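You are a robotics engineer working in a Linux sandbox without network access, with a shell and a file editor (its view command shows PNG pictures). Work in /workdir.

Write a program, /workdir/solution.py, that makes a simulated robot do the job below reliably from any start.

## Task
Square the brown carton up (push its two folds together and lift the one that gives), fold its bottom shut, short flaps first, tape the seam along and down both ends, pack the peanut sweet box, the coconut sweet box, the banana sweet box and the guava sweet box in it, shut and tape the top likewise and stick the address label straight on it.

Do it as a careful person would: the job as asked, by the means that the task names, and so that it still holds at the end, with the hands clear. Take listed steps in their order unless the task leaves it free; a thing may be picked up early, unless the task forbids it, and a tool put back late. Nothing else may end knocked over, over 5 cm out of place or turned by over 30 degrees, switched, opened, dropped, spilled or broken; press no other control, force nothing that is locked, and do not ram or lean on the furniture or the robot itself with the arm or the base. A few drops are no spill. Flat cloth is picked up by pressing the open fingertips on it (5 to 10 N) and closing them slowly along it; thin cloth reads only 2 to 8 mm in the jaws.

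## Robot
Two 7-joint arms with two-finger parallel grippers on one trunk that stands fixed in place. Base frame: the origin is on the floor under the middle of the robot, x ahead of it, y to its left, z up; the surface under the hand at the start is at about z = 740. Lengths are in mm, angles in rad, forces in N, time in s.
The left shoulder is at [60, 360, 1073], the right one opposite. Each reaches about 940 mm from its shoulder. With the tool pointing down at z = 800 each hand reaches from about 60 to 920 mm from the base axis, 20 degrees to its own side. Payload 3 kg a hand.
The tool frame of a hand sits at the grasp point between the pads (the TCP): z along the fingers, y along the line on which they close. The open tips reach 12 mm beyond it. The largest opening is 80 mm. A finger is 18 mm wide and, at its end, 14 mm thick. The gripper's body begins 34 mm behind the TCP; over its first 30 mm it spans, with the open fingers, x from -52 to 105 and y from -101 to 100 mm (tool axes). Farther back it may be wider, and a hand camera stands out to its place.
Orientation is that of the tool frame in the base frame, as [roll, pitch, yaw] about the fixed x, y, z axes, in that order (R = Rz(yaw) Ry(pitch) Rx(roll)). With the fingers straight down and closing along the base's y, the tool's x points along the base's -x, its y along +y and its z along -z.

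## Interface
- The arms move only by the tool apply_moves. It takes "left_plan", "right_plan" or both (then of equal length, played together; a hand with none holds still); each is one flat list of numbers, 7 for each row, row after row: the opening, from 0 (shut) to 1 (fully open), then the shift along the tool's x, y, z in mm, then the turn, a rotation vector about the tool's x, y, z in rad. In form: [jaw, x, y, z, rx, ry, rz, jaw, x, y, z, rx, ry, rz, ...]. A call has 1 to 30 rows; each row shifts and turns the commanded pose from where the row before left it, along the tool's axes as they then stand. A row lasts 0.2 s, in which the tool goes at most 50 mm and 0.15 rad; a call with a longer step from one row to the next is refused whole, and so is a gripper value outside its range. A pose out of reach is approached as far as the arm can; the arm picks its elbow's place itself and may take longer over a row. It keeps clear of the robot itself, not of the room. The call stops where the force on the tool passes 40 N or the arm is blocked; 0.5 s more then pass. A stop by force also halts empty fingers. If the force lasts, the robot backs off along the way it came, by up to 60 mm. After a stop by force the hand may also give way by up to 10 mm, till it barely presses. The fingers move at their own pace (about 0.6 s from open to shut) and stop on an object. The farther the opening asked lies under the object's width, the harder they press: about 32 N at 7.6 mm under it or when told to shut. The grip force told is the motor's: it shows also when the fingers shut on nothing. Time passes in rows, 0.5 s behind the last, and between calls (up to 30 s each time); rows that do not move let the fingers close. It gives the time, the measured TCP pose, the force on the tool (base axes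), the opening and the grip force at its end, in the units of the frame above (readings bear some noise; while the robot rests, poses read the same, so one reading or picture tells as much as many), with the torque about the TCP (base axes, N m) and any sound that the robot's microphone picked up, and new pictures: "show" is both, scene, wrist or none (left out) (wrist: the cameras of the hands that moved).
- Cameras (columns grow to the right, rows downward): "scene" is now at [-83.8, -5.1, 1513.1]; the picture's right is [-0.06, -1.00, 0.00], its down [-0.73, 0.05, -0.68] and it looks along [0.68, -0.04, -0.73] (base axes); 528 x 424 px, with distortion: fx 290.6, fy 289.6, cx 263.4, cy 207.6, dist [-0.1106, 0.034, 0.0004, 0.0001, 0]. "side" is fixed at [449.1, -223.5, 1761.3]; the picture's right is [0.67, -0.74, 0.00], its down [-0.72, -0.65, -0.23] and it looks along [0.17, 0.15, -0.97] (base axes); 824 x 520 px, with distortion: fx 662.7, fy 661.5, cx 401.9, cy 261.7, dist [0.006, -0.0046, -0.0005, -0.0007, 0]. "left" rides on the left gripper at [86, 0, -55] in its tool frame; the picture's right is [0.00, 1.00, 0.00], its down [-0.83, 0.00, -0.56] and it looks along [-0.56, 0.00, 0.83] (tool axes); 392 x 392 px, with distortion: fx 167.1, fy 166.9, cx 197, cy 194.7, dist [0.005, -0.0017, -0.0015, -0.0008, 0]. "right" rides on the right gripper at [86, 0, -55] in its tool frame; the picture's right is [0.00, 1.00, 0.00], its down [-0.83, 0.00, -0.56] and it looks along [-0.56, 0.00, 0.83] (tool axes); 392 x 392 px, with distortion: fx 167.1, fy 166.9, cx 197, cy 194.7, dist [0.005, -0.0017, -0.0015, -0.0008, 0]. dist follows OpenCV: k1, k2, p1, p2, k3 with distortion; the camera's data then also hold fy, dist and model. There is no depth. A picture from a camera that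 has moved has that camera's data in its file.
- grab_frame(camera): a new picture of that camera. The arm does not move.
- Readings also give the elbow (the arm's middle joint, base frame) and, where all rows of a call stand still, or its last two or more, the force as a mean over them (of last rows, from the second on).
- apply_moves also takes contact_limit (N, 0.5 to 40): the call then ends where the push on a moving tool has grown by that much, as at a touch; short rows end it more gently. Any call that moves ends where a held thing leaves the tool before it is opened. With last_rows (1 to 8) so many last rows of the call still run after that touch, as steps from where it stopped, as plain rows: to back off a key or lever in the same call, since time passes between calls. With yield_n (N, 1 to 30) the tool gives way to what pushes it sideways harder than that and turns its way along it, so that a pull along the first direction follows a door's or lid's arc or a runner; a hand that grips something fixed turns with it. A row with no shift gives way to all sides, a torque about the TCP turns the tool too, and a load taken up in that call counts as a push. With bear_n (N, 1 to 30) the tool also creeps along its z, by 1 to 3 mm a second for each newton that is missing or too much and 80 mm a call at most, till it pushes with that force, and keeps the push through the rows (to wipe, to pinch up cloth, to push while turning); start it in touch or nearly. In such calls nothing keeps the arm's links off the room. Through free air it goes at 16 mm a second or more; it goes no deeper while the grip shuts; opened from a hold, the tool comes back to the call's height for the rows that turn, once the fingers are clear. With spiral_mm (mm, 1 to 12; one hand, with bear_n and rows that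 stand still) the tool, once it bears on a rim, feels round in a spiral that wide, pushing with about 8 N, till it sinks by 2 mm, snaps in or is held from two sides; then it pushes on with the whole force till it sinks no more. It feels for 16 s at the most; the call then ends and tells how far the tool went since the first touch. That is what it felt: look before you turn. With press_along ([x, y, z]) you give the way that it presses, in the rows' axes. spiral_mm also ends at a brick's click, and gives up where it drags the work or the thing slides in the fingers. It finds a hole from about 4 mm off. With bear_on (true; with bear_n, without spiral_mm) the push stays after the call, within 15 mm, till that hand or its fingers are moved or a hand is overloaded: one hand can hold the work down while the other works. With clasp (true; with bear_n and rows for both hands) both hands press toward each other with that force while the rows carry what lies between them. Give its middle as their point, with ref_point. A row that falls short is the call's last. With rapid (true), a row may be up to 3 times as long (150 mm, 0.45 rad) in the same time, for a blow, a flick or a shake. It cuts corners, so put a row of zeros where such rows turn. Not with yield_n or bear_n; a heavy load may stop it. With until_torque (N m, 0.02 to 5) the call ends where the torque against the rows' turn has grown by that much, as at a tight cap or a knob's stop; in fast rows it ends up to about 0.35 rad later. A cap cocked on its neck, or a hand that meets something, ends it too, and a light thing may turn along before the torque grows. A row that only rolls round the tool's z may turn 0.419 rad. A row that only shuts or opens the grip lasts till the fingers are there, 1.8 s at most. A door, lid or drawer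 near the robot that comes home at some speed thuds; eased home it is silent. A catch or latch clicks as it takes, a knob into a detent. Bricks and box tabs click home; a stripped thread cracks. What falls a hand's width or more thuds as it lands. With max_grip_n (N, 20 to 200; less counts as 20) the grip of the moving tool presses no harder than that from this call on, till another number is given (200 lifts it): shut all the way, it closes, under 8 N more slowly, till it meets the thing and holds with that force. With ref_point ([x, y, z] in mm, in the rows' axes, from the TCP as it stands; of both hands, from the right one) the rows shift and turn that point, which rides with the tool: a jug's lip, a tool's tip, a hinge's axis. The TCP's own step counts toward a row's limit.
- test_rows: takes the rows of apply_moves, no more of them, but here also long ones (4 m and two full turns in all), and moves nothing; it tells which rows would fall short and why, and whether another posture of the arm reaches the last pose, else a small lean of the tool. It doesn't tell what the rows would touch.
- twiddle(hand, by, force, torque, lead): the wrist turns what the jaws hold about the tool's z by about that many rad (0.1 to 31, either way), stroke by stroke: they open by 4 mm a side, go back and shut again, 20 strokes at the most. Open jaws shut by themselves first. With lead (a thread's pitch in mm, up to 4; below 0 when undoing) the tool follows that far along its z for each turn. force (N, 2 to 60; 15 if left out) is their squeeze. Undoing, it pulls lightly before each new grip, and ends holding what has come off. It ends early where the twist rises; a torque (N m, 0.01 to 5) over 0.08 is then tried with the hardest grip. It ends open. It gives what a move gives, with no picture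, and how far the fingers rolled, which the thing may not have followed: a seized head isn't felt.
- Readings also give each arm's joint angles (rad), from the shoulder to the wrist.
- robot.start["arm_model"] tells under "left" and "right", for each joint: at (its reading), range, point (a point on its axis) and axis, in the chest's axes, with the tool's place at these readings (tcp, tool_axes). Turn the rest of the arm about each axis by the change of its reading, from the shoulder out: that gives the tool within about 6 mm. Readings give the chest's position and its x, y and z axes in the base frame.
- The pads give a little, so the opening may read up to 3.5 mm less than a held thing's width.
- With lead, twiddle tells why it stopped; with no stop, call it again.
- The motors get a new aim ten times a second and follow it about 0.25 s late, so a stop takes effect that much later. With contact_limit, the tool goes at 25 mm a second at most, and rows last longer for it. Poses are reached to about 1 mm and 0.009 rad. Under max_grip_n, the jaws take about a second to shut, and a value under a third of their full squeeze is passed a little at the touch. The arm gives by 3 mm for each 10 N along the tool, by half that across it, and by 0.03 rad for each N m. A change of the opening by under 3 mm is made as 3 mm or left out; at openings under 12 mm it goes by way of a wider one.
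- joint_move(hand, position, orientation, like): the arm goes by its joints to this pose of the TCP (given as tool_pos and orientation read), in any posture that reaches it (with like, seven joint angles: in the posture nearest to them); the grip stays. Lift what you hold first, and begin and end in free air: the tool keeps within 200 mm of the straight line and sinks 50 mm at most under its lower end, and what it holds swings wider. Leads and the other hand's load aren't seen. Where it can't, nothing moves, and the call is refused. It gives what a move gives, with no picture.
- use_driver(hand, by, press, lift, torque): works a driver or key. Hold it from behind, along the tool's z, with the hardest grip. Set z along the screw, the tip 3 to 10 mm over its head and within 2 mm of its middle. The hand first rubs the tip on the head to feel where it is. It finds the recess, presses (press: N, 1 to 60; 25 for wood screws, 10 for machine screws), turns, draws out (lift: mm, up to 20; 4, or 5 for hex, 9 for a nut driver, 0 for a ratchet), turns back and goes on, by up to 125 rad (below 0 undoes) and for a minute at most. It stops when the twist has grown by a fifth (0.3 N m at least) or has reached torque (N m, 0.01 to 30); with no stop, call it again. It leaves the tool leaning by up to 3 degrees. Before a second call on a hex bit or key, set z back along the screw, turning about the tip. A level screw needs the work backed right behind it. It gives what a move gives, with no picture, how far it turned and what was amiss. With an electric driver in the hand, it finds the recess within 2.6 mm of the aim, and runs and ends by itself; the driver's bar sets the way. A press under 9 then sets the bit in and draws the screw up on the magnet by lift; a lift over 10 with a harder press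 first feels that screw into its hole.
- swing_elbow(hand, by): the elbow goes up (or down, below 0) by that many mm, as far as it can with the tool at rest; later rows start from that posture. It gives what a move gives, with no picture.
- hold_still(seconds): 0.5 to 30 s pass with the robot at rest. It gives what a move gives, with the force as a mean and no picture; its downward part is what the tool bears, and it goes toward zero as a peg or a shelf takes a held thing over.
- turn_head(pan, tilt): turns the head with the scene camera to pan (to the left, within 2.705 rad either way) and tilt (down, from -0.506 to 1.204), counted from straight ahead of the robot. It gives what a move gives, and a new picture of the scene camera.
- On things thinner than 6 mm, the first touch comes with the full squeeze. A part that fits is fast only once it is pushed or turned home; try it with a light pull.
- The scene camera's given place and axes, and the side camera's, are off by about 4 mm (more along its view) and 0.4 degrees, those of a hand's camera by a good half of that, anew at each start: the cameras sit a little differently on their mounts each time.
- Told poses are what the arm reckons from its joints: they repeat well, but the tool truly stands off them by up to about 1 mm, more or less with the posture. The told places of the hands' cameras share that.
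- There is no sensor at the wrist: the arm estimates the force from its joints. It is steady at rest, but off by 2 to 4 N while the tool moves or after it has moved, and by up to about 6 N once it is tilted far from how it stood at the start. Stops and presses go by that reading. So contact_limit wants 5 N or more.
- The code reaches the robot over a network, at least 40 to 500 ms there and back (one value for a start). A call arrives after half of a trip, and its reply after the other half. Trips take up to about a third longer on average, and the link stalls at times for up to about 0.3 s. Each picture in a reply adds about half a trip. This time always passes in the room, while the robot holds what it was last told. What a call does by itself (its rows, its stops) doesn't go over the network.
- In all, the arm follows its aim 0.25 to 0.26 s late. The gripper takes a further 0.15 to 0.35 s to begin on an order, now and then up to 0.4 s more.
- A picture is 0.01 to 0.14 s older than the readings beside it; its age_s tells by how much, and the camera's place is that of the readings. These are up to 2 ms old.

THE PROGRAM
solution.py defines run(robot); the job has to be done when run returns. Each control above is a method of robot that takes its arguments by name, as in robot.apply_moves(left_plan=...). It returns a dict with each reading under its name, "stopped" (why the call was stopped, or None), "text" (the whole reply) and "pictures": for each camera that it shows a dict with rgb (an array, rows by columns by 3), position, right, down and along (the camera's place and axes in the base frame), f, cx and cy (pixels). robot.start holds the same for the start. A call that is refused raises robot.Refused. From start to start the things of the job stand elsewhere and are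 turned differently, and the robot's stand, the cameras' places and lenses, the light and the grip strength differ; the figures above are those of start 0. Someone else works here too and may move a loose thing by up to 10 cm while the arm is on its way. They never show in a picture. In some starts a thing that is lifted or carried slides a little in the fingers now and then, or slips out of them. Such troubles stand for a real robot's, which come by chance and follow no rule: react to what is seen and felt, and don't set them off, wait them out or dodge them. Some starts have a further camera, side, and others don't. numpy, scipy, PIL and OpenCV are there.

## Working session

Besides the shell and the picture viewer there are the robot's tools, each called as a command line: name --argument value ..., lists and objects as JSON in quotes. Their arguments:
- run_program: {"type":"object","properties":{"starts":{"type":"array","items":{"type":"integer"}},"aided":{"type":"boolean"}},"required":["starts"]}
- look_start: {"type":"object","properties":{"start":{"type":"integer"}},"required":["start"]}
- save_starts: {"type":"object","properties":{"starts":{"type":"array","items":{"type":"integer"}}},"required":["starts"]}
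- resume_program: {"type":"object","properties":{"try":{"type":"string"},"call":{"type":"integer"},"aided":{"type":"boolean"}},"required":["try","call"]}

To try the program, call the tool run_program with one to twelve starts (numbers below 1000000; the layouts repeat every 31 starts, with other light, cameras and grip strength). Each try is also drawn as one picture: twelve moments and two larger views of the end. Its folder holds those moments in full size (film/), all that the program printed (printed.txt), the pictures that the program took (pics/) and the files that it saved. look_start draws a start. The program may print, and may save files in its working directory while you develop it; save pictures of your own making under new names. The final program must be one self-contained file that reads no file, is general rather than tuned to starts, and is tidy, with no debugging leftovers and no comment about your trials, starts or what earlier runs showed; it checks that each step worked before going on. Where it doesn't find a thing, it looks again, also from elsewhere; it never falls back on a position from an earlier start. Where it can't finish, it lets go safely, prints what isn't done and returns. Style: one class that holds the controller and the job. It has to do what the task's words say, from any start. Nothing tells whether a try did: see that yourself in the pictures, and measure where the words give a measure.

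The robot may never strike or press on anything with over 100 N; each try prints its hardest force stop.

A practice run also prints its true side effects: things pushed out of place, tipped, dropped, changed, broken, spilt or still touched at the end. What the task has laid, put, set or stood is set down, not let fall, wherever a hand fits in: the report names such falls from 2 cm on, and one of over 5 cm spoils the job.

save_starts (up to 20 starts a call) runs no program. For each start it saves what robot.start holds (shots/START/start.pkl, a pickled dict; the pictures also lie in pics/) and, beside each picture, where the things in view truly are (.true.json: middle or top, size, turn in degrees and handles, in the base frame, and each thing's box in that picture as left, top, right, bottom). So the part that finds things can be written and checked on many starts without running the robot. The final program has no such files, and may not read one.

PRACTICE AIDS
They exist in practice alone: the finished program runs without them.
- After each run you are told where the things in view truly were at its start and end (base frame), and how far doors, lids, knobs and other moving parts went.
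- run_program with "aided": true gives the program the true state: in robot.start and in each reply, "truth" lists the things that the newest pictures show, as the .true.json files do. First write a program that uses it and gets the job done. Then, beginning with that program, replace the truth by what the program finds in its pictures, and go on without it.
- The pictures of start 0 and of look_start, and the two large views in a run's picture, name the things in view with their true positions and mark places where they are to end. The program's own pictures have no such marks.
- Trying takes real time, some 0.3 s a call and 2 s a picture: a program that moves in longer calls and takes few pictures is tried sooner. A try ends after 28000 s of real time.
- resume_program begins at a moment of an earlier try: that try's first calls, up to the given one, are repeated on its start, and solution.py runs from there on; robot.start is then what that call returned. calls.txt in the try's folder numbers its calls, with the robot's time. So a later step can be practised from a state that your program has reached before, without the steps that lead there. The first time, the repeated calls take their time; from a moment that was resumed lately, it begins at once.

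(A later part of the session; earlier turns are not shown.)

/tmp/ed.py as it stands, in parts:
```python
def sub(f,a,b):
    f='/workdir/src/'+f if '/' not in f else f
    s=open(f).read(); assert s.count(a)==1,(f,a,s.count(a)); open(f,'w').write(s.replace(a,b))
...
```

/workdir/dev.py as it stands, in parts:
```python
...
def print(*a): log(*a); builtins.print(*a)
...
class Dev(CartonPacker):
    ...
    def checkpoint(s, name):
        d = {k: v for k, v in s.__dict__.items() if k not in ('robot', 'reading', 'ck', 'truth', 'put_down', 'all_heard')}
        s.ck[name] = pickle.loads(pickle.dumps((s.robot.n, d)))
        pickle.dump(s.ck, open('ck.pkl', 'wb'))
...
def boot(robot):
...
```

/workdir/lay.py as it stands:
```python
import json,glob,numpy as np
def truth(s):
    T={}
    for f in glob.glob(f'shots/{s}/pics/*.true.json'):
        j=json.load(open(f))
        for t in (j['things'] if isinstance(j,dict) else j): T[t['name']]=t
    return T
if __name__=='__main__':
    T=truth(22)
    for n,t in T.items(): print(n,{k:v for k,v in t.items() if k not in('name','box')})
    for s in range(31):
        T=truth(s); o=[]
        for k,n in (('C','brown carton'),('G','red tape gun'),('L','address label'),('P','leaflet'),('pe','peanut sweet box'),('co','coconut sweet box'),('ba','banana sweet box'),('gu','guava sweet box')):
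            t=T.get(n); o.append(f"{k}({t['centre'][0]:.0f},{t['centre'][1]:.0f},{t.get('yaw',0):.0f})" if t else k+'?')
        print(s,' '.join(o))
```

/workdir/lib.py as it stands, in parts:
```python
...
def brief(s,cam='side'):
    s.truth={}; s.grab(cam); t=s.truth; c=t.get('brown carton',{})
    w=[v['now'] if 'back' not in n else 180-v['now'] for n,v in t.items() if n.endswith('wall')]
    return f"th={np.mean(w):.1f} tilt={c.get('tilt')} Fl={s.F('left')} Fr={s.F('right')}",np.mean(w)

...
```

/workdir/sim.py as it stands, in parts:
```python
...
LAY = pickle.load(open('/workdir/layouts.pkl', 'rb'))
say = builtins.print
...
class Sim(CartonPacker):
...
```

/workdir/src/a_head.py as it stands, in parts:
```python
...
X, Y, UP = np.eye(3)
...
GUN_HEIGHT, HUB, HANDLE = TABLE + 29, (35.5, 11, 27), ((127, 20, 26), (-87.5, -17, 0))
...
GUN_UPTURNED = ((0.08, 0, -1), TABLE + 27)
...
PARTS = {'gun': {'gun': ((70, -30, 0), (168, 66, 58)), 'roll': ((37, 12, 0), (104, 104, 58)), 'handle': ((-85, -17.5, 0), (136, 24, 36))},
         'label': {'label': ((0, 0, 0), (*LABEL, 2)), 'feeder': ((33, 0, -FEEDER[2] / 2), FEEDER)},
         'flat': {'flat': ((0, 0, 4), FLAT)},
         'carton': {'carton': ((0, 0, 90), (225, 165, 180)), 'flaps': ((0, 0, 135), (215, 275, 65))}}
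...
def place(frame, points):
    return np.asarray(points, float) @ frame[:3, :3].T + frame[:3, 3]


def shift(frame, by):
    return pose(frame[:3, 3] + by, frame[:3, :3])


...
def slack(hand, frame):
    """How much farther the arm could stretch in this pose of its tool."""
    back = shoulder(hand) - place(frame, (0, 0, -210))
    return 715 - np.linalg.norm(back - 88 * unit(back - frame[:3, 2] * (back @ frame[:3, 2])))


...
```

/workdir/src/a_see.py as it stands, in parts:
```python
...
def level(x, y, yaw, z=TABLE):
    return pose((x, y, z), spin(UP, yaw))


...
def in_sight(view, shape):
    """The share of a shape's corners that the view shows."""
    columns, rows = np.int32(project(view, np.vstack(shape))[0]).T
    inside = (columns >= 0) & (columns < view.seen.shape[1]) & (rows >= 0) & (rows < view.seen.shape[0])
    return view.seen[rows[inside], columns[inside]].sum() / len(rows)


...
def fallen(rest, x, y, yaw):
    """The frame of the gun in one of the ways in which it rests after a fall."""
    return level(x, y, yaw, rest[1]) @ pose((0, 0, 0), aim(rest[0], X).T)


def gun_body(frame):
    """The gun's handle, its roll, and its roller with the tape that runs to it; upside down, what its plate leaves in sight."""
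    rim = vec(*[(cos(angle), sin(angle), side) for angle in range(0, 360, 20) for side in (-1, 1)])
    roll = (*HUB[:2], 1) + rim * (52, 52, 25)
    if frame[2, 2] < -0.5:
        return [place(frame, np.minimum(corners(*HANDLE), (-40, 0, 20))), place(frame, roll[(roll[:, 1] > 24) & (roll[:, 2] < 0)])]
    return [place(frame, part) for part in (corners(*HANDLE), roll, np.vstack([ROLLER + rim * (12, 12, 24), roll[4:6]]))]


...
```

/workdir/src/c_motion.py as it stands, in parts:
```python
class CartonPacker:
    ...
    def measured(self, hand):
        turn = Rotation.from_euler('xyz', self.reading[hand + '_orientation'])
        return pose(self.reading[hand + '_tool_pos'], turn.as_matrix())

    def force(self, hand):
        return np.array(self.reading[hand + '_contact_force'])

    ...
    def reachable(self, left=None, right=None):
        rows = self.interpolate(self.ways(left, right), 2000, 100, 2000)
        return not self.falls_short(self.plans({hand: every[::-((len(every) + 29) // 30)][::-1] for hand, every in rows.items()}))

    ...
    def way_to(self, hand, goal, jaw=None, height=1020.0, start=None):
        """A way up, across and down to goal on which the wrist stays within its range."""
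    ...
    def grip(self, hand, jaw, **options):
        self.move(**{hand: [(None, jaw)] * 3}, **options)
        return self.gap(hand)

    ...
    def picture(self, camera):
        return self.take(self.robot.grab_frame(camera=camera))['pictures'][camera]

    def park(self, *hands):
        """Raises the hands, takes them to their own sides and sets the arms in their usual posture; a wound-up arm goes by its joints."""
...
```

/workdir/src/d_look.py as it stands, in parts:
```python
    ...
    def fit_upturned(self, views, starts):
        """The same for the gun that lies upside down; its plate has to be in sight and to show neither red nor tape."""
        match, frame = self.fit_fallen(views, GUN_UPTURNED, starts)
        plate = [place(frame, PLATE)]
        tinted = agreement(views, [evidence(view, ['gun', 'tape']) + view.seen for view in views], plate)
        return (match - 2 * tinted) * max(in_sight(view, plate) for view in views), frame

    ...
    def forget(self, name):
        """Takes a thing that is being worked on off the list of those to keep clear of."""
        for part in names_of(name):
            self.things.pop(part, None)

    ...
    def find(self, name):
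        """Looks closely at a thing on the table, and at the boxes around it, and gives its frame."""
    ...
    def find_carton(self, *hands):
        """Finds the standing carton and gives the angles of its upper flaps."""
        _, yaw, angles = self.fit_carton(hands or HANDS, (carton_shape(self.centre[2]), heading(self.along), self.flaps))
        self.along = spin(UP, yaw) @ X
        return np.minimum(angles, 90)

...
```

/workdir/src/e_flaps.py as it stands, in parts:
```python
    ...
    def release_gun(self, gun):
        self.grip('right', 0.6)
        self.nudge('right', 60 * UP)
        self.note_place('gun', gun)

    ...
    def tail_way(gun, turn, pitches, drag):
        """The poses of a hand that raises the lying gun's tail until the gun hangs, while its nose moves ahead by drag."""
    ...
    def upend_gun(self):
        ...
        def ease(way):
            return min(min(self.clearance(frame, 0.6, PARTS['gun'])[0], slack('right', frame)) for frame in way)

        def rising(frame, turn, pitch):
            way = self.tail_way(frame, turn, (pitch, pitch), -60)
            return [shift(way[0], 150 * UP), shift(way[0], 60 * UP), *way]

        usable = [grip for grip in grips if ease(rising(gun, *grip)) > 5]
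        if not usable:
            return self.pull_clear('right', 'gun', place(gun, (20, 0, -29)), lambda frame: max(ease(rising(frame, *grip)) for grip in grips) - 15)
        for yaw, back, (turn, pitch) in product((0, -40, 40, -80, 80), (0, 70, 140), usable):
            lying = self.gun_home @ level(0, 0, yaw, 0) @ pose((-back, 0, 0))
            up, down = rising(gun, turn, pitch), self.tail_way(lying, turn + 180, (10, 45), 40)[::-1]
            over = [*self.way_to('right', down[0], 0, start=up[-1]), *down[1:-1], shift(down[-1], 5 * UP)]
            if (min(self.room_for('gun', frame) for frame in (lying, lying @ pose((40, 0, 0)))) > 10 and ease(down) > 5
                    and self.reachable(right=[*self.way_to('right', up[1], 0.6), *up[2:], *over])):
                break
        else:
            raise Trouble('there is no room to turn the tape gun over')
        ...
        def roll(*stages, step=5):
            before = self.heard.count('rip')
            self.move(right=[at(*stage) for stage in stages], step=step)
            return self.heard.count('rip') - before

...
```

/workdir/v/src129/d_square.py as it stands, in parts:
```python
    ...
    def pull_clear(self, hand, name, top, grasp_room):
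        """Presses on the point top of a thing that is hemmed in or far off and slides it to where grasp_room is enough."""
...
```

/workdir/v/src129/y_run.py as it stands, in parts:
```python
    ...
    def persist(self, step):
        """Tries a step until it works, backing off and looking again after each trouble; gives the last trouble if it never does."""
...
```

```bash
cd /workdir && cat > /tmp/e4.py <<'E'
exec(open('/tmp/ed.py').read())
sub('src/a_see.py','''place(frame, roll[(roll[:, 1] > 24) & (roll[:, 2] < 0)])]''','''place(frame, roll[roll[:, 1] > 24])]''')
sub('src/d_look.py','''(match - 2 * tinted) * max(in_sight(view, plate) for view in views), frame''','''(match - 2 * tinted) * any(in_sight(view, plate) > 0.5 for view in views), frame''')
sub('src/e_flaps.py','''        if not usable:
            return self.pull_clear('right', 'gun', place(gun, (20''','''        if not usable:
            self.forget('gun')
            return self.pull_clear('right', 'gun', place(gun, (20''')
E
python3 /tmp/e4.py
cat > exp/upend.py <<'E'

def run(robot):
    s = boot(robot); s.forget('carton')
    def tell(tag):
        s.truth = {}; s.picture('right'); s.picture('scene'); t = s.truth.get('red tape gun')
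        log('  ##', tag, s.robot.n, s.measured('right')[:3, 3], 'F', s.force('right'), s.reading['right_grip_force'], t and (t['centre'], t['yaw'], t.get('tilt')))
    plain = Dev.move
    def move(self, left=None, right=None, **k):
        if k.get('step') == 15 and k.get('turn') == 4 and isinstance(right, list) and len(right) > 12:
            for i, f in enumerate(right):
                plain(self, right=f, **k); tell(f'way{i}')
        else: plain(self, left, right, **k)
    Dev.move = move
    s.find_carton()
    print(s.persist(partial(s.return_gun, (20, 10))), *NOW.brief[-3:]); s.checkpoint('back')
E
./mk exp/upend.py 127_start359 dropa; (timeout 500 python3 /tmp/u2.py a > /tmp/ua.txt 2>&1 ; timeout 500 python3 /tmp/u2.py b > /tmp/ub.txt 2>&1) & 
```

```text
try 127_start359 call 590 ['590 1022.6 s apply_moves\n']
```

resume_program --try "127_start359" --call 590 --aided true

```text
start 359: the program ran to its end; ended at 1136 s after 57 calls; force stops 0; side effects: none; picture: runs/130_start359/film.png
truly, at the start (base frame, mm): brown carton middle [668.0, -228.0, 742.0], turned -99.0 degrees; peanut sweet box middle [759.0, 198.0, 759.0], turned -154.0 degrees; brown carton inside top [624.0, -221.0, 818.0], turned -99.0 degrees; coconut sweet box middle [548.0, 120.0, 757.0], turned -39.0 degrees; banana sweet box middle [626.0, 13.0, 755.0], turned 144.0 degrees; guava sweet box middle [549.0, 215.0, 758.0], turned -170.0 degrees; address label middle [813.0, 60.0, 815.0], turned -90.0 degrees; brown carton back bottom flap middle [556.0, -362.0, 751.0], turned to 0.0 degrees (shut 90.0, open 0.0); brown carton back wall middle [644.0, -376.0, 751.0], turned to 178.0 degrees (shut 90.0, open 0.0); brown carton front bottom flap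 middle [580.0, -214.0, 742.0], turned to 0.0 degrees (shut 90.0, open 0.0); brown carton left bottom flap middle [589.0, -185.0, 748.0], turned to 0.0 degrees (shut 90.0, open 0.0); brown carton left wall middle [673.0, -198.0, 748.0], turned to 2.0 degrees (shut 90.0, open 0.0); brown carton back top flap middle [732.0, -390.0, 751.0], turned to 0.0 degrees (shut 90.0, open 0.0); brown carton front top flap middle [755.0, -242.0, 742.0], turned to 0.0 degrees (shut 90.0, open 0.0); brown carton left top flap middle [756.0, -212.0, 748.0], turned to 0.0 degrees (shut 90.0, open 0.0); red tape gun middle [714.0, -616.0, 769.0], turned 10.0 degrees
truly, at the end (base frame, mm): brown carton middle [567.0, -85.0, 866.0], turned -173.0 degrees; peanut sweet box middle [747.0, 223.0, 759.0], turned 91.0 degrees; brown carton inside top [576.0, -162.0, 911.0], turned -173.0 degrees; coconut sweet box middle [548.0, 120.0, 757.0], turned -39.0 degrees; banana sweet box middle [673.0, 75.0, 755.0], turned 135.0 degrees; guava sweet box middle [549.0, 215.0, 758.0], turned -170.0 degrees; address label middle [813.0, 60.0, 815.0], turned -90.0 degrees; brown carton front bottom flap middle [572.0, -123.0, 917.0], turned to 90.3 degrees (shut 90.0, open 0.0); brown carton right bottom flap middle [508.0, -170.0, 913.0], turned to 90.0 degrees (shut 90.0, open 0.0); brown carton left bottom flap middle [644.0, -154.0, 913.0], turned to 90.0 degrees (shut 90.0, open 0.0); brown carton back bottom flap middle [580.0, -200.0, 917.0], turned to 90.3 degrees (shut 90.0, open 0.0); brown carton right wall middle [470.0, -174.0, 866.0], turned to 89.8 degrees (shut 90.0, open 0.0); brown carton left wall middle [682.0, -149.0, 866.0], turned to 89.8 degrees (shut 90.0, open 0.0); brown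 carton back wall middle [585.0, -238.0, 866.0], turned to 90.2 degrees (shut 90.0, open 0.0); brown carton front top flap middle [567.0, -86.0, 778.0], turned to 0.9 degrees (shut 90.0, open 0.0); brown carton right top flap middle [470.0, -174.0, 782.0], turned to 0.0 degrees (shut 90.0, open 0.0)
truly, parts that move: brown carton back bottom flap turns from 90 (shut) to 0 (open) degrees: 0 at the start, 0 to 90.3 on the way, 90.3 at the end; brown carton back wall turns from 90 (shut) to 0 (open) degrees: 178 at the start, 90.2 to 178 on the way, 90.2 at the end; brown carton front bottom flap turns from 90 (shut) to 0 (open) degrees: 0 at the start, 0 to 90.3 on the way, 90.3 at the end; brown carton left bottom flap turns from 90 (shut) to 0 (open) degrees: 0 at the start, 0 to 90 on the way, 90 at the end; brown carton left wall turns from 90 (shut) to 0 (open) degrees: 2 at the start, 2 to 89.8 on the way, 89.8 at the end; brown carton back top flap turns from 90 (shut) to 0 (open) degrees: 0 at the start, 0 to 1.3 on the way, 0.9 at the end; brown carton front top flap turns from 90 (shut) to 0 (open) degrees: 0 at the start, 0 to 0.9 on the way, 0.9 at the end; brown carton left top flap turns from 90 (shut) to 0 (open) degrees: 0 at the start, 0 to 0 on the way, -0 at the end
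None
```

```bash
cd /workdir; cut -c1-190 runs/130_start359/out.txt; cat /tmp/ua.txt /tmp/ub.txt | awk '{print $1,$4,$5,$6,$7,$8,$9}' | paste - - - | column -t -s$'\t' | cut -c1-170
```

```text
  #594 fit_carton:833<fit_carton:1902 card [ 579.2 -164.9    6.1   97.3  119.8   90.8  102. ] 0.94
      err [ 3.2 -2.9  0.8] -0.6 th=90 kB=90 kt=1 fB=90 ft=1 lB=90 rB=90
  #597 fit_fallen:724<recognise:713 gun [ 436.2 -772.3  105. ] 0.00
  #597 fit_fallen:724<recognise:713 gun [ 457.7 -765.    90. ] 0.00
  #597 fit_fallen:724<fit_upturned:730 gun [ 436.2 -759.   105. ] 0.00
  #597 see gun False 0.00 [ 712.8 -622.5] 10.3 
  #601 fit_fallen:724<recognise:713 gun [ 784.5 -145.7  225.4] 0.90
  #601 fit_fallen:724<recognise:713 gun [ 758.3 -111.3  207.5] 0.91
  #601 fit_fallen:724<fit_upturned:730 gun [ 770.2 -139.4  228. ] 0.88
  #601 see gun False 0.88 [ 712.8 -622.5] 10.3 
  #603 fit_fallen:724<recognise:713 gun [ 788.  -143.8  223.6] 0.94
  #603 fit_fallen:724<recognise:713 gun [ 762.5 -114.2  207.9] 0.96
  #603 fit_fallen:724<fit_upturned:730 gun [ 777.9 -144.8  230.4] 0.94
  #603 see gun False 0.94 [ 712.8 -622.5] 10.3 
  #605 fit_fallen:724<recognise:713 gun [ 775.7 -142.8  224. ] 0.91
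  #605 fit_fallen:724<recognise:713 gun [ 753.  -109.4  207.2] 0.91
  #605 fit_fallen:724<fit_upturned:730 gun [ 767.1 -141.8  230. ] 0.90
  #605 see gun False 0.90 [ 712.8 -622.5] 10.3 
  #611 see gun True 0.91 [ 811.7 -155.4] -127.3 
  #614 see gun True 0.91 [ 812.2 -158.8] -127.1 err [-0.8 -0.8] -1.1
  #619 confirm:802<grip_gun:1209 gun [-1.5  0.6  0.8] 0.96
  #622 confirm:802<grip_gun:1211 gun [-2.3  0.8  0.9] 0.89
  MOVED red tape gun [ 812. -157.  769.]@1087.2 -> [ 795. -395.  769.]@1094.8 yaw -77.0 tilt 0
  MOVED red tape gun [ 795. -395.  769.]@1094.8 -> [ 739. -548.  769.]@1102.3 yaw -18.0 tilt 0
  MOVED red tape gun [ 739. -548.  769.]@1102.3 -> [ 713. -620.  769.]@1106.0 yaw 10.0 tilt 0
  #639 see gun True 0.93 [ 712.6 -621.7] 10.5 err [ 0.6 -2.7] 0.5
  #643 fit_carton:833<fit_carton:1902 card [ 577.6 -164.     5.9  111.9  129.7  114.   100.1] 0.91
      err [ 1.6 -2.5  0.7] -0.9 th=90 kB=90 kt=1 fB=90 ft=1 lB=90 rB=90 rt=0
Nonebash: column: command not found
```

```bash
cd /workdir && cat /tmp/ua.txt /tmp/ub.txt | awk '{print $1,$2,$4,$5,$6,$7,$8,$9}' | paste - - - | cut -c1-170
cat > exp/upend.py <<'E'

def run(robot):
    s = boot(robot); s.forget('carton'); log('edge', s.edge, 'back', s.back)
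    def tell(tag):
        s.truth = {}; s.picture('scene'); t = s.truth.get('red tape gun')
        log('  ##', tag, s.robot.n, s.measured('right')[:3, 3], 'F', s.force('right'), s.reading['right_grip_force'], t and (t['centre'], t['yaw'], t.get('tilt')))
    plain = Dev.move
    def move(self, left=None, right=None, **k):
        if NOW.trace and k.get('step') == 15 and k.get('turn') == 4 and isinstance(right, list) and len(right) > 12:
            for i, f in enumerate(right):
                plain(self, right=f, **k); tell(f'way{i}')
        else: plain(self, left, right, **k)
    Dev.move = move
    def flip_to(x, y, yaw):
        gun = s.find('gun'); target = fallen(GUN_UPTURNED, x, y, yaw)
        for turn, p in product((0, 180), ((10, 45), (-15, 40), (-20, 15))):
            up = s.tail_way(gun, turn, (0, 0), -60); down = s.tail_way(target, turn + 180, p, 40)[::-1]
            over = [*s.way_to('right', down[0], 0, start=up[-1]), *down[1:-1], shift(down[-1], 5 * UP)]
            if s.reachable(right=[*s.way_to('right', shift(up[0], 60 * UP), 0.6), *up, *over]): break
        else: return log('cannot flip to', x, y, yaw)
        s.move(right=s.way_to('right', shift(up[0], 60 * UP), 0.6)); s.move(right=up[0], step=10, spare=PARTS['gun']); s.forget('gun')
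        s.grip('right', 0, max_grip_n=22); s.move(right=[*up[1:], *over], step=15, turn=4); s.release_gun(target); s.park('right')
        s.forget('gun'); s.places['gun'] = gun; tell('flipped'); return True
    NOW.trace = False
    s.find_carton(); s.persist(partial(s.return_gun, (20, 10)))
    for i, goal in enumerate(GOALS):
        NOW.trace = i == 0; NOW.brief.clear(); log('GOAL', goal, s.robot.n); s.checkpoint(f'goal{i}')
        if not flip_to(*goal): continue
        s.checkpoint(f'up{i}')
        r = s.persist(partial(s.return_gun, (20, 10))); print(goal, r, *NOW.brief[-3:])
        if r: return
GOALS = [(680, -480, 100), (720, -500, 166)]
E
./mk exp/upend.py 127_start359 dropa
```

```text
== 129_start409      	884_right flat 0.83 -> ([743, -470, 167], -1.0)	919_right flat 0.52 -> ([742, -467, 166], -1.0)
925_right flat 0.69 -> ([743, -469, 165], -1.0)	931_right flat 0.75 -> ([741, -470, 167], -1.0)	938_right flat 0.87 -> ([746, -472, 167], -1.0)
== 129_start427      	1173_right flat 0.45 -> None   	1179_right flat 0.32 -> None   
1210_right flat 0.98 -> ([404, -397, 99], -1.0)	1259_right flat 0.45 -> None   	1265_right flat 0.34 -> None   
== 127_start359      	434_right flat 0.05 -> ([708, -632, 12], 0.0)	489_right flat 0.26 -> None   
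492_scene flat 0.43 -> None   	493_scene flat 0.43 -> None   	494_scene flat 0.41 -> None   
495_scene flat 0.41 -> None   	496_scene flat 0.37 -> None   	497_scene flat 0.37 -> None   
525_right flat 0.13 -> ([639, -374, 178], 0.0)	528_right flat 0.06 -> ([639, -373, 179], 0.0)	531_right flat 0.29 -> None   
534_right flat -1.70 -> ([641, -372, 176], 0.0)	599_right flat 0.16 -> ([704, -634, 12], 0.0)	656_scene flat 0.48 -> ([844, -503, 153], -1.0)
657_scene flat 0.47 -> ([842, -502, 153], -1.0)	658_scene flat 0.52 -> ([849, -507, 153], -1.0)	659_scene flat 0.51 -> ([848, -508, 153], -1.0)
660_scene flat 0.49 -> ([837, -503, 153], -1.0)	661_scene flat 0.49 -> ([837, -502, 153], -1.0)	688_right flat 0.25 -> None   
694_right flat 0.52 -> ([857, -523, 149], -1.0)	701_right flat 0.58 -> ([857, -528, 150], -1.0)	707_right flat 0.72 -> ([856, -536, 150], -1.0)
== 108_start114      	600_right flat -0.41 -> ([615, -464, 23], 0.0)	603_right flat -0.64 -> ([616, -462, 23], 0.0)
== 126_start359      	489_right flat 0.27 -> None   	492_scene flat 0.32 -> None   
493_scene flat 0.34 -> None   	494_scene flat 0.34 -> None   	495_scene flat 0.33 -> None   
496_scene flat 0.33 -> None   	497_scene flat 0.33 -> None   	== 128_start359      
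536_right flat -1.66 -> ([645, -361, -179], 0.0)	561_right flat 0.11 -> ([642, -363, -177], 0.0)	565_right flat 0.32 -> None   
== 111_start201      	411_scene flat -0.44 -> ([975, -198, 170], 0.0)	== 111_start206      
== 114_start317      	736_right flat -0.00 -> ([582, -407, -41], 0.0)	739_scene flat -1.21 -> ([637, -453, 124], 0.0)
740_scene flat -1.20 -> ([637, -453, 124], 0.0)	== 122_start360      	764_right flat -0.13 -> ([633, -496, -28], 0.0)
767_right flat -0.80 -> ([632, -498, -27], 0.0)	== 109_start131      	734_scene flat -0.62 -> ([886, -261, -169], 0.0)
735_scene flat -0.64 -> ([884, -262, -170], 0.0)	== 109_start127      	454_right flat 0.03 -> ([750, -654, 18], 0.0)
try 127_start359 call 590 ['590 1022.6 s apply_moves\n']
```

resume_program --try "127_start359" --call 590 --aided true

```text
start 359: the program ran to its end; ended at 1151 s after 75 calls; force stops 0; side effects: none; picture: runs/131_start359/film.png
truly, at the start (base frame, mm): brown carton middle [668.0, -228.0, 742.0], turned -99.0 degrees; peanut sweet box middle [759.0, 198.0, 759.0], turned -154.0 degrees; brown carton inside top [624.0, -221.0, 818.0], turned -99.0 degrees; coconut sweet box middle [548.0, 120.0, 757.0], turned -39.0 degrees; banana sweet box middle [626.0, 13.0, 755.0], turned 144.0 degrees; guava sweet box middle [549.0, 215.0, 758.0], turned -170.0 degrees; address label middle [813.0, 60.0, 815.0], turned -90.0 degrees; brown carton back bottom flap middle [556.0, -362.0, 751.0], turned to 0.0 degrees (shut 90.0, open 0.0); brown carton back wall middle [644.0, -376.0, 751.0], turned to 178.0 degrees (shut 90.0, open 0.0); brown carton front bottom flap middle [580.0, -214.0, 742.0], turned to 0.0 degrees (shut 90.0, open 0.0); brown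 carton left bottom flap middle [589.0, -185.0, 748.0], turned to 0.0 degrees (shut 90.0, open 0.0); brown carton left wall middle [673.0, -198.0, 748.0], turned to 2.0 degrees (shut 90.0, open 0.0); brown carton back top flap middle [732.0, -390.0, 751.0], turned to 0.0 degrees (shut 90.0, open 0.0); brown carton front top flap middle [755.0, -242.0, 742.0], turned to 0.0 degrees (shut 90.0, open 0.0); brown carton left top flap middle [756.0, -212.0, 748.0], turned to 0.0 degrees (shut 90.0, open 0.0); red tape gun middle [714.0, -616.0, 769.0], turned 10.0 degrees
truly, at the end (base frame, mm): brown carton middle [566.0, -84.0, 866.0], turned -173.0 degrees; peanut sweet box middle [747.0, 223.0, 759.0], turned 91.0 degrees; brown carton inside top [576.0, -160.0, 911.0], turned -173.0 degrees; coconut sweet box middle [548.0, 120.0, 757.0], turned -39.0 degrees; banana sweet box middle [673.0, 75.0, 755.0], turned 135.0 degrees; guava sweet box middle [549.0, 215.0, 758.0], turned -170.0 degrees; address label middle [813.0, 60.0, 815.0], turned -90.0 degrees; brown carton front bottom flap middle [571.0, -122.0, 917.0], turned to 90.3 degrees (shut 90.0, open 0.0); red tape gun middle [714.0, -618.0, 769.0], turned 10.0 degrees; brown carton right bottom flap middle [508.0, -169.0, 913.0], turned to 90.0 degrees (shut 90.0, open 0.0); brown carton left bottom flap middle [644.0, -152.0, 913.0], turned to 90.0 degrees (shut 90.0, open 0.0); brown carton back bottom flap middle [580.0, -199.0, 917.0], turned to 90.3 degrees (shut 90.0, open 0.0); brown carton right wall middle [470.0, -174.0, 866.0], turned to 89.8 degrees (shut 90.0, open 0.0); brown carton left wall middle [682.0, -147.0, 866.0], turned to 89.8 degrees (shut 90.0, open 0.0); brown carton front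 top flap middle [566.0, -85.0, 778.0], turned to 0.9 degrees (shut 90.0, open 0.0); brown carton back wall middle [585.0, -237.0, 866.0], turned to 90.2 degrees (shut 90.0, open 0.0)
truly, parts that move: brown carton back bottom flap turns from 90 (shut) to 0 (open) degrees: 0 at the start, 0 to 90.3 on the way, 90.3 at the end; brown carton back wall turns from 90 (shut) to 0 (open) degrees: 178 at the start, 90.2 to 178 on the way, 90.2 at the end; brown carton front bottom flap turns from 90 (shut) to 0 (open) degrees: 0 at the start, 0 to 90.3 on the way, 90.3 at the end; brown carton left bottom flap turns from 90 (shut) to 0 (open) degrees: 0 at the start, 0 to 90 on the way, 90 at the end; brown carton left wall turns from 90 (shut) to 0 (open) degrees: 2 at the start, 2 to 89.8 on the way, 89.8 at the end; brown carton back top flap turns from 90 (shut) to 0 (open) degrees: 0 at the start, 0 to 0.9 on the way, 0.9 at the end; brown carton front top flap turns from 90 (shut) to 0 (open) degrees: 0 at the start, 0 to 0.9 on the way, 0.9 at the end; brown carton left top flap turns from 90 (shut) to 0 (open) degrees: 0 at the start, 0 to 0 on the way, -0 at the end
```

```bash
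cd /workdir; sed -n '/GOAL/,$p' runs/131_start359/out.txt | grep -v "fit_fallen.*recognise\|MOVED\|err \[.*th=" | cut -c1-170
```

```text
GOAL (680, -480, 100) 647
  #650 see gun True 0.90 [ 714.6 -620.8] 10.2 err [ 0.6 -2.8] 0.2
cannot flip to 680 -480 100
GOAL (720, -500, 166) 656
  #659 see gun True 0.89 [ 714.7 -620.7] 10.2 err [ 0.7 -2.7] 0.2
cannot flip to 720 -500 166
```

```bash
cd /workdir && cat sim.py | cut -c1-220 | head -70; head -1 runs/131_start359/out.txt; python3 laytab.py 2>/dev/null | head -34 | cut -c1-150
```

```text
"""kinematic dry runs of src/*.py with truth for perception: exec(open('sim.py').read())"""
import glob, pickle, sys, time, builtins, re
SRC = ''.join(open(f).read() for f in sorted(glob.glob('/workdir/src/*.py')))
SRC = re.sub(r"raise Trouble\(f?'the (folds are not|carton does not open|flap is not|flaps are not|handle of|carton is not between|label is not between|\{name\} sweet box is not between|tape does not).*", 'pass', SRC)
exec(SRC)
np.set_printoptions(suppress=True, precision=1, linewidth=200)
from mock import Mock
import kin
LAY = pickle.load(open('/workdir/layouts.pkl', 'rb'))
say = builtins.print
def print(*a): pass
class Sim(CartonPacker):
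    def __init__(s, lay=None, verbose=False):
        super().__init__(Mock(verbose=verbose)); s.true = {}; s.lay = lay
        if lay:
            s.true = {n: level(*lay[n], TABLE + SWEETS[n][2] / 2) for n in SWEETS}
            s.true.update(flat=level(*lay['flat']), gun=level(*lay['gun'], GUN_HEIGHT), label=level(*lay['label'], TABLE + 75))
    def calibrate(s, *a, **k): pass
    confirm = gun_has_slid = calibrate
    def press(s, hand, force, reach, spare=()): s.nudge(hand, -8 * UP, spare=spare); return s.target[hand][2, 3]
    def lies_inside(s, name, end, base): s.look_at('left', vec(*(s.centre + end * 45 * s.along)[:2], base), 300); return True
    def find_stuck_label(s): s.look_at('left', s.centre + LID * UP, 260); return level(*s.centre[:2] + (-3, 38), 0, s.centre[2] + LID)
    def view(s, cam): return SimpleNamespace(matrix=np.zeros((3, 4)), seen=np.zeros((9, 9), np.uint8))
    def find_surroundings(s, view):
        s.edge, s.left_edge = s.lay['edge'], max(s.lay['left'], max(s.lay[n][1] for n in SWEETS) + 50)
        s.back = s.lay['poster'] - 96 - 5
        s.things['poster'] = (pose((s.back - 20, -220, TABLE), spin(Y, 24)) @ pose((40, 0, 150)), (80, 800, 310))
    def recognise(s, name, views, *a): s.note_place(name, s.true[name]); return True
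    def fit_carton(s, hands, *guesses):
        s.carton_views(hands); k = int(len(guesses) > 1 and np.allclose(s.along, X)); return k, guesses[k][1], np.array(guesses[k][2])
    def drag_carton(s, name, way, *a): super().drag_carton(name, way, *a); s.true['flat'] = way[-1]
    def note_place(s, name, frame):
        super().note_place(name, frame); s.true[name] = frame
    def tried(s, step):
        n = len(s.robot.bad)
        try: step()
        except Trouble as e:
            import traceback; return f'FAIL: {e} ' + '<'.join(f'{f.name}:{f.lineno}' for f in traceback.extract_tb(e.__traceback__)[-2:-1])
        bad = s.robot.bad[n:]
        return ' '.join(sorted({f'{h[0]}:{f}:{w:.2f}' for h, f, w in bad if w == max(b[2] for b in bad if b[:2] == (h, f)) and w > .02}))
edge 488.0 back 996.0
0  edge 456 flat 642,-279,-86     feed 792,58,-97     gun -              post -             
1  edge 500 flat 689,-233,-179    feed -              gun -              post -             
2  edge 494 flat 657,-252,-99     feed -              gun 714,-566,10    post -             
3  edge 502 flat 642,-303,-79     feed -              gun 768,-648,15    post -             
4  edge 452 flat 652,-146,-94     feed -              gun -              post -             
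5  edge 446 flat 672,-310,-109    feed 688,-34,-76    gun -              post -             
6  edge 558 flat 737,-217,-108    feed 810,278,-83    gun -              post -             
7  edge 396 flat 591,-286,-78     feed 704,215,-90    gun -              post -             
8  edge 500 flat 675,-362,-92     feed 863,-8,-72     gun -              post -             
9  edge 554 flat 706,-231,-102    feed -              gun 864,-450,5     post -             
10 edge 398 flat 600,-130,-90     feed 746,210,-90    gun -              post -             
11 edge 452 flat 684,-186,-76     feed 807,238,-77    gun -              post -             
12 edge 452 flat 642,-242,-85     feed 832,81,-107    gun -              post -             
13 edge 442 flat 681,-286,-80     feed 780,21,-72     gun -              post -             
14 edge 500 flat 704,-345,-84     feed 851,6,-79      gun -              post -             
15 edge 446 flat 597,-371,-69     feed 840,-14,-100   gun -              post -             
16 edge 452 flat 621,-352,-57     feed 854,-88,-62    gun -              post -             
17 edge 498 flat 700,-280,-90     feed 846,60,-90     gun -              post -             
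18 edge 496 flat 656,-302,-99     feed 846,60,-90     gun -              post -             
19 edge 500 flat 729,-267,-88     feed 795,40,-97     gun -              post -             
20 edge 452 flat 689,-395,-98     feed -              gun -              post -             
21 edge 406 flat 631,-345,-25     feed 799,61,-61     gun -              post -             
22 edge 396 flat 556,-180,-90     feed 746,110,-90    gun 614,-566,10    post -             
23 edge 496 flat 741,-271,-73     feed -              gun -              post -             
24 edge 252 flat 481,-151,20      feed 657,116,-83    gun 485,-483,24    post -             
25 edge 400 flat 529,-261,-103    feed 748,177,-90    gun -              post -             
26 edge 238 flat 395,-323,-101    feed 665,-18,-72    gun -              post -             
27 edge 502 flat 743,-335,-64     feed 902,-38,-90    gun -              post -             
28 edge 498 flat 700,-130,-90     feed -              gun -              post -             
29 edge 550 flat 713,-202,-97     feed -              gun -              post -             
30 edge 398 flat 584,-340,-59     feed 725,12,-122    gun 603,-632,7     post -             
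```

```bash
cd /workdir && cat mock.py | cut -c1-200 | head -60; cat > /tmp/u3.py <<'E'
exec(open('sim.py').read())
say([np.int32(LAY[n]['gun']).tolist() for n in range(31)])
s=Sim(LAY[18])
home=level(714,-620,10,GUN_HEIGHT)
for name,g in (('home',home),('a',fallen(GUN_UPTURNED,680,-480,100)),('b',fallen(GUN_UPTURNED,720,-500,166))):
    for turn in (0,180):
        for p in ((0,0),(15,15),(10,45),(-20,-20)):
            w=s.tail_way(g,turn,p,-60)
            say(name,turn,p,np.int32([slack('right',f) for f in w]),np.int32(w[-1][:3,3]))
E
python3 /tmp/u3.py
```

```text
"""python3 mock.py [run call]: runs solution.py against a kinematic mock (no contact, no pictures)."""
import sys, re, glob, os, pickle, numpy as np, runpy
from scipy.spatial.transform import Rotation as Rot
import kin, lib
class Mock:
    class Refused(Exception): pass
    def __init__(s, q=None, verbose=True):
        s.q = q or {'left': np.array([0, -.5, 0, 2.6, 0, 1.05, 0.]), 'right': np.array([-.3, -.5, 0, 2.6, 0, 1.05, -.3])}
        s.T = {h: kin.ARM[h].fk(s.q[h])[0] for h in s.q}; s.j = {h: 1. for h in s.q}; s.t = 0; s.start = s.reply(); s.start['arm_model'] = kin.O['arm_model']; s.bad = []; s.verbose = verbose
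    def reply(s):
        o = {'t': s.t, 'stopped': None, 'text': '', 'pictures': {k: None for k in ('left', 'right', 'scene', 'side')}}
        for h in s.q:
            o.update({h + '_tool_pos': s.T[h][:3, 3].tolist(), h + '_orientation': Rot.from_matrix(s.T[h][:3, :3]).as_euler('xyz').tolist(), h + '_contact_force': [0, 0, 0],
                      h + '_finger_gap': s.j[h] * 80, h + '_grip_force': 0, h + '_joint angles': np.round(s.q[h], 2).tolist(), h + '_elbow': [0, 0, 1400]})
        return o
    def test_rows(s, **k): return {'text': 'ok'}
    def apply_moves(s, **k):
        for h in s.q:
            if h + '_plan' in k:
                rows = np.reshape(k[h + '_plan'], (-1, 7)); assert len(rows) <= 30; worst = 0
                for r in rows:
                    assert np.linalg.norm(r[1:4]) <= 50 and np.linalg.norm(r[4:]) <= .15 and 0 <= r[0] <= 1
                    s.T[h] = s.T[h] @ lib.pose(r[1:4], lib.Rv(r[4:])); s.j[h] = r[0]
                    s.q[h], n = kin.ARM[h].ik(s.T[h], s.q[h])
                    if n > worst: worst, at = n, (s.T[h][:3, 3].round(), s.q[h].round(2))
                if worst > .01:
                    f = sys._getframe(); names = []
                    while f: names.append(f.f_code.co_name); f = f.f_back
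                    s.bad.append((h, names[3] if names[2] == 'move' else names[2], worst))
                    if s.verbose: print('   IK', h, names[2:5], round(worst, 3), *at)
        s.t += len(rows) * .2 + .6; return s.reply()
    def hold_still(s, seconds): s.t += seconds; return s.reply()
    def joint_move(s, hand, position, orientation, like=None):
        s.T[hand] = lib.pose(position, Rot.from_euler('xyz', orientation).as_matrix()); s.q[hand] = kin.ARM[hand].ik(s.T[hand], like)[0]; return s.reply()
    def grab_frame(s, camera): return s.reply()
    def turn_head(s, **k): return s.reply()
if __name__ == '__main__':
    src = os.path.abspath('solution.py'); os.makedirs('/tmp/mock', exist_ok=True); os.chdir('/tmp/mock')
    g = runpy.run_path(src); D = g['Dev']
    for n in ('note', 'gun_note', 'find_carton', 'true_things', 'sweets', 'feel_roller'): setattr(D, n, lambda *a, **k: None)
    g['run'](Mock())
[[696, -623, 10], [714, -666, 10], [714, -566, 10], [768, -648, 15], [692, -490, 10], [703, -667, 30], [783, -542, -14], [636, -631, 10], [740, -706, 10], [864, -450, 5], [638, -475, 10], [692, -530, 10], [692, -586, 10], [771, -689, 6], [740, -689, 10], [686, -716, 10], [756, -628, 2], [738, -625, 10], [736, -647, 10], [740, -611, 10], [670, -669, 12], [624, -630, 18], [614, -566, 10], [736, -615, 10], [485, -483, 24], [640, -606, 10], [542, -594, -1], [742, -680, 10], [714, -466, 10], [790, -547, 10], [603, -632, 7]]
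home 0 (0, 0) [188 192 171 132  81  23 -35] [ 834 -616 1047]
home 0 (15, 15) [222 230 213 177 128  72  14] [ 834 -616 1047]
home 0 (10, 45) [212 237 241 227 199 148  92] [ 834 -616 1047]
home 0 (-20, -20) [ 131  132  109   67   14  -44 -104] [ 834 -616 1047]
home 180 (0, 0) [188 192 171 132  81  23 -35] [ 834 -616 1047]
home 180 (15, 15) [222 230 213 177 128  72  14] [ 834 -616 1047]
home 180 (10, 45) [212 237 241 227 199 148  92] [ 834 -616 1047]
home 180 (-20, -20) [ 131  132  109   67   14  -44 -104] [ 834 -616 1047]
a 0 (0, 0) [118 128 140 152 165 177 186] [ 643 -372 1046]
a 0 (15, 15) [ 88  97 110 125 142 159 174] [ 643 -372 1046]
a 0 (10, 45) [ 98  89  83  84  95 124 152] [ 643 -372 1046]
a 0 (-20, -20) [146 160 173 184 193 200 201] [ 643 -372 1046]
a 180 (0, 0) [118 128 140 152 165 177 186] [ 643 -372 1046]
a 180 (15, 15) [ 88  97 110 125 142 159 174] [ 643 -372 1046]
a 180 (10, 45) [ 98  89  83  84  95 124 152] [ 643 -372 1046]
a 180 (-20, -20) [146 160 173 184 193 200 201] [ 643 -372 1046]
b 0 (0, 0) [-12   0  21  55  99 151 206] [ 607 -489 1046]
b 0 (15, 15) [-67 -57 -36  -3  40  92 147] [ 607 -489 1046]
b 0 (10, 45) [-48 -72 -85 -85 -71 -17  40] [ 607 -489 1046]
b 0 (-20, -20) [ 45  62  89 126 173 227 283] [ 607 -489 1046]
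b 180 (0, 0) [-12   0  21  55  99 151 206] [ 607 -489 1046]
b 180 (15, 15) [-67 -57 -36  -3  40  92 147] [ 607 -489 1046]
b 180 (10, 45) [-48 -72 -85 -85 -71 -17  40] [ 607 -489 1046]
b 180 (-20, -20) [ 45  62  89 126 173 227 283] [ 607 -489 1046]
```

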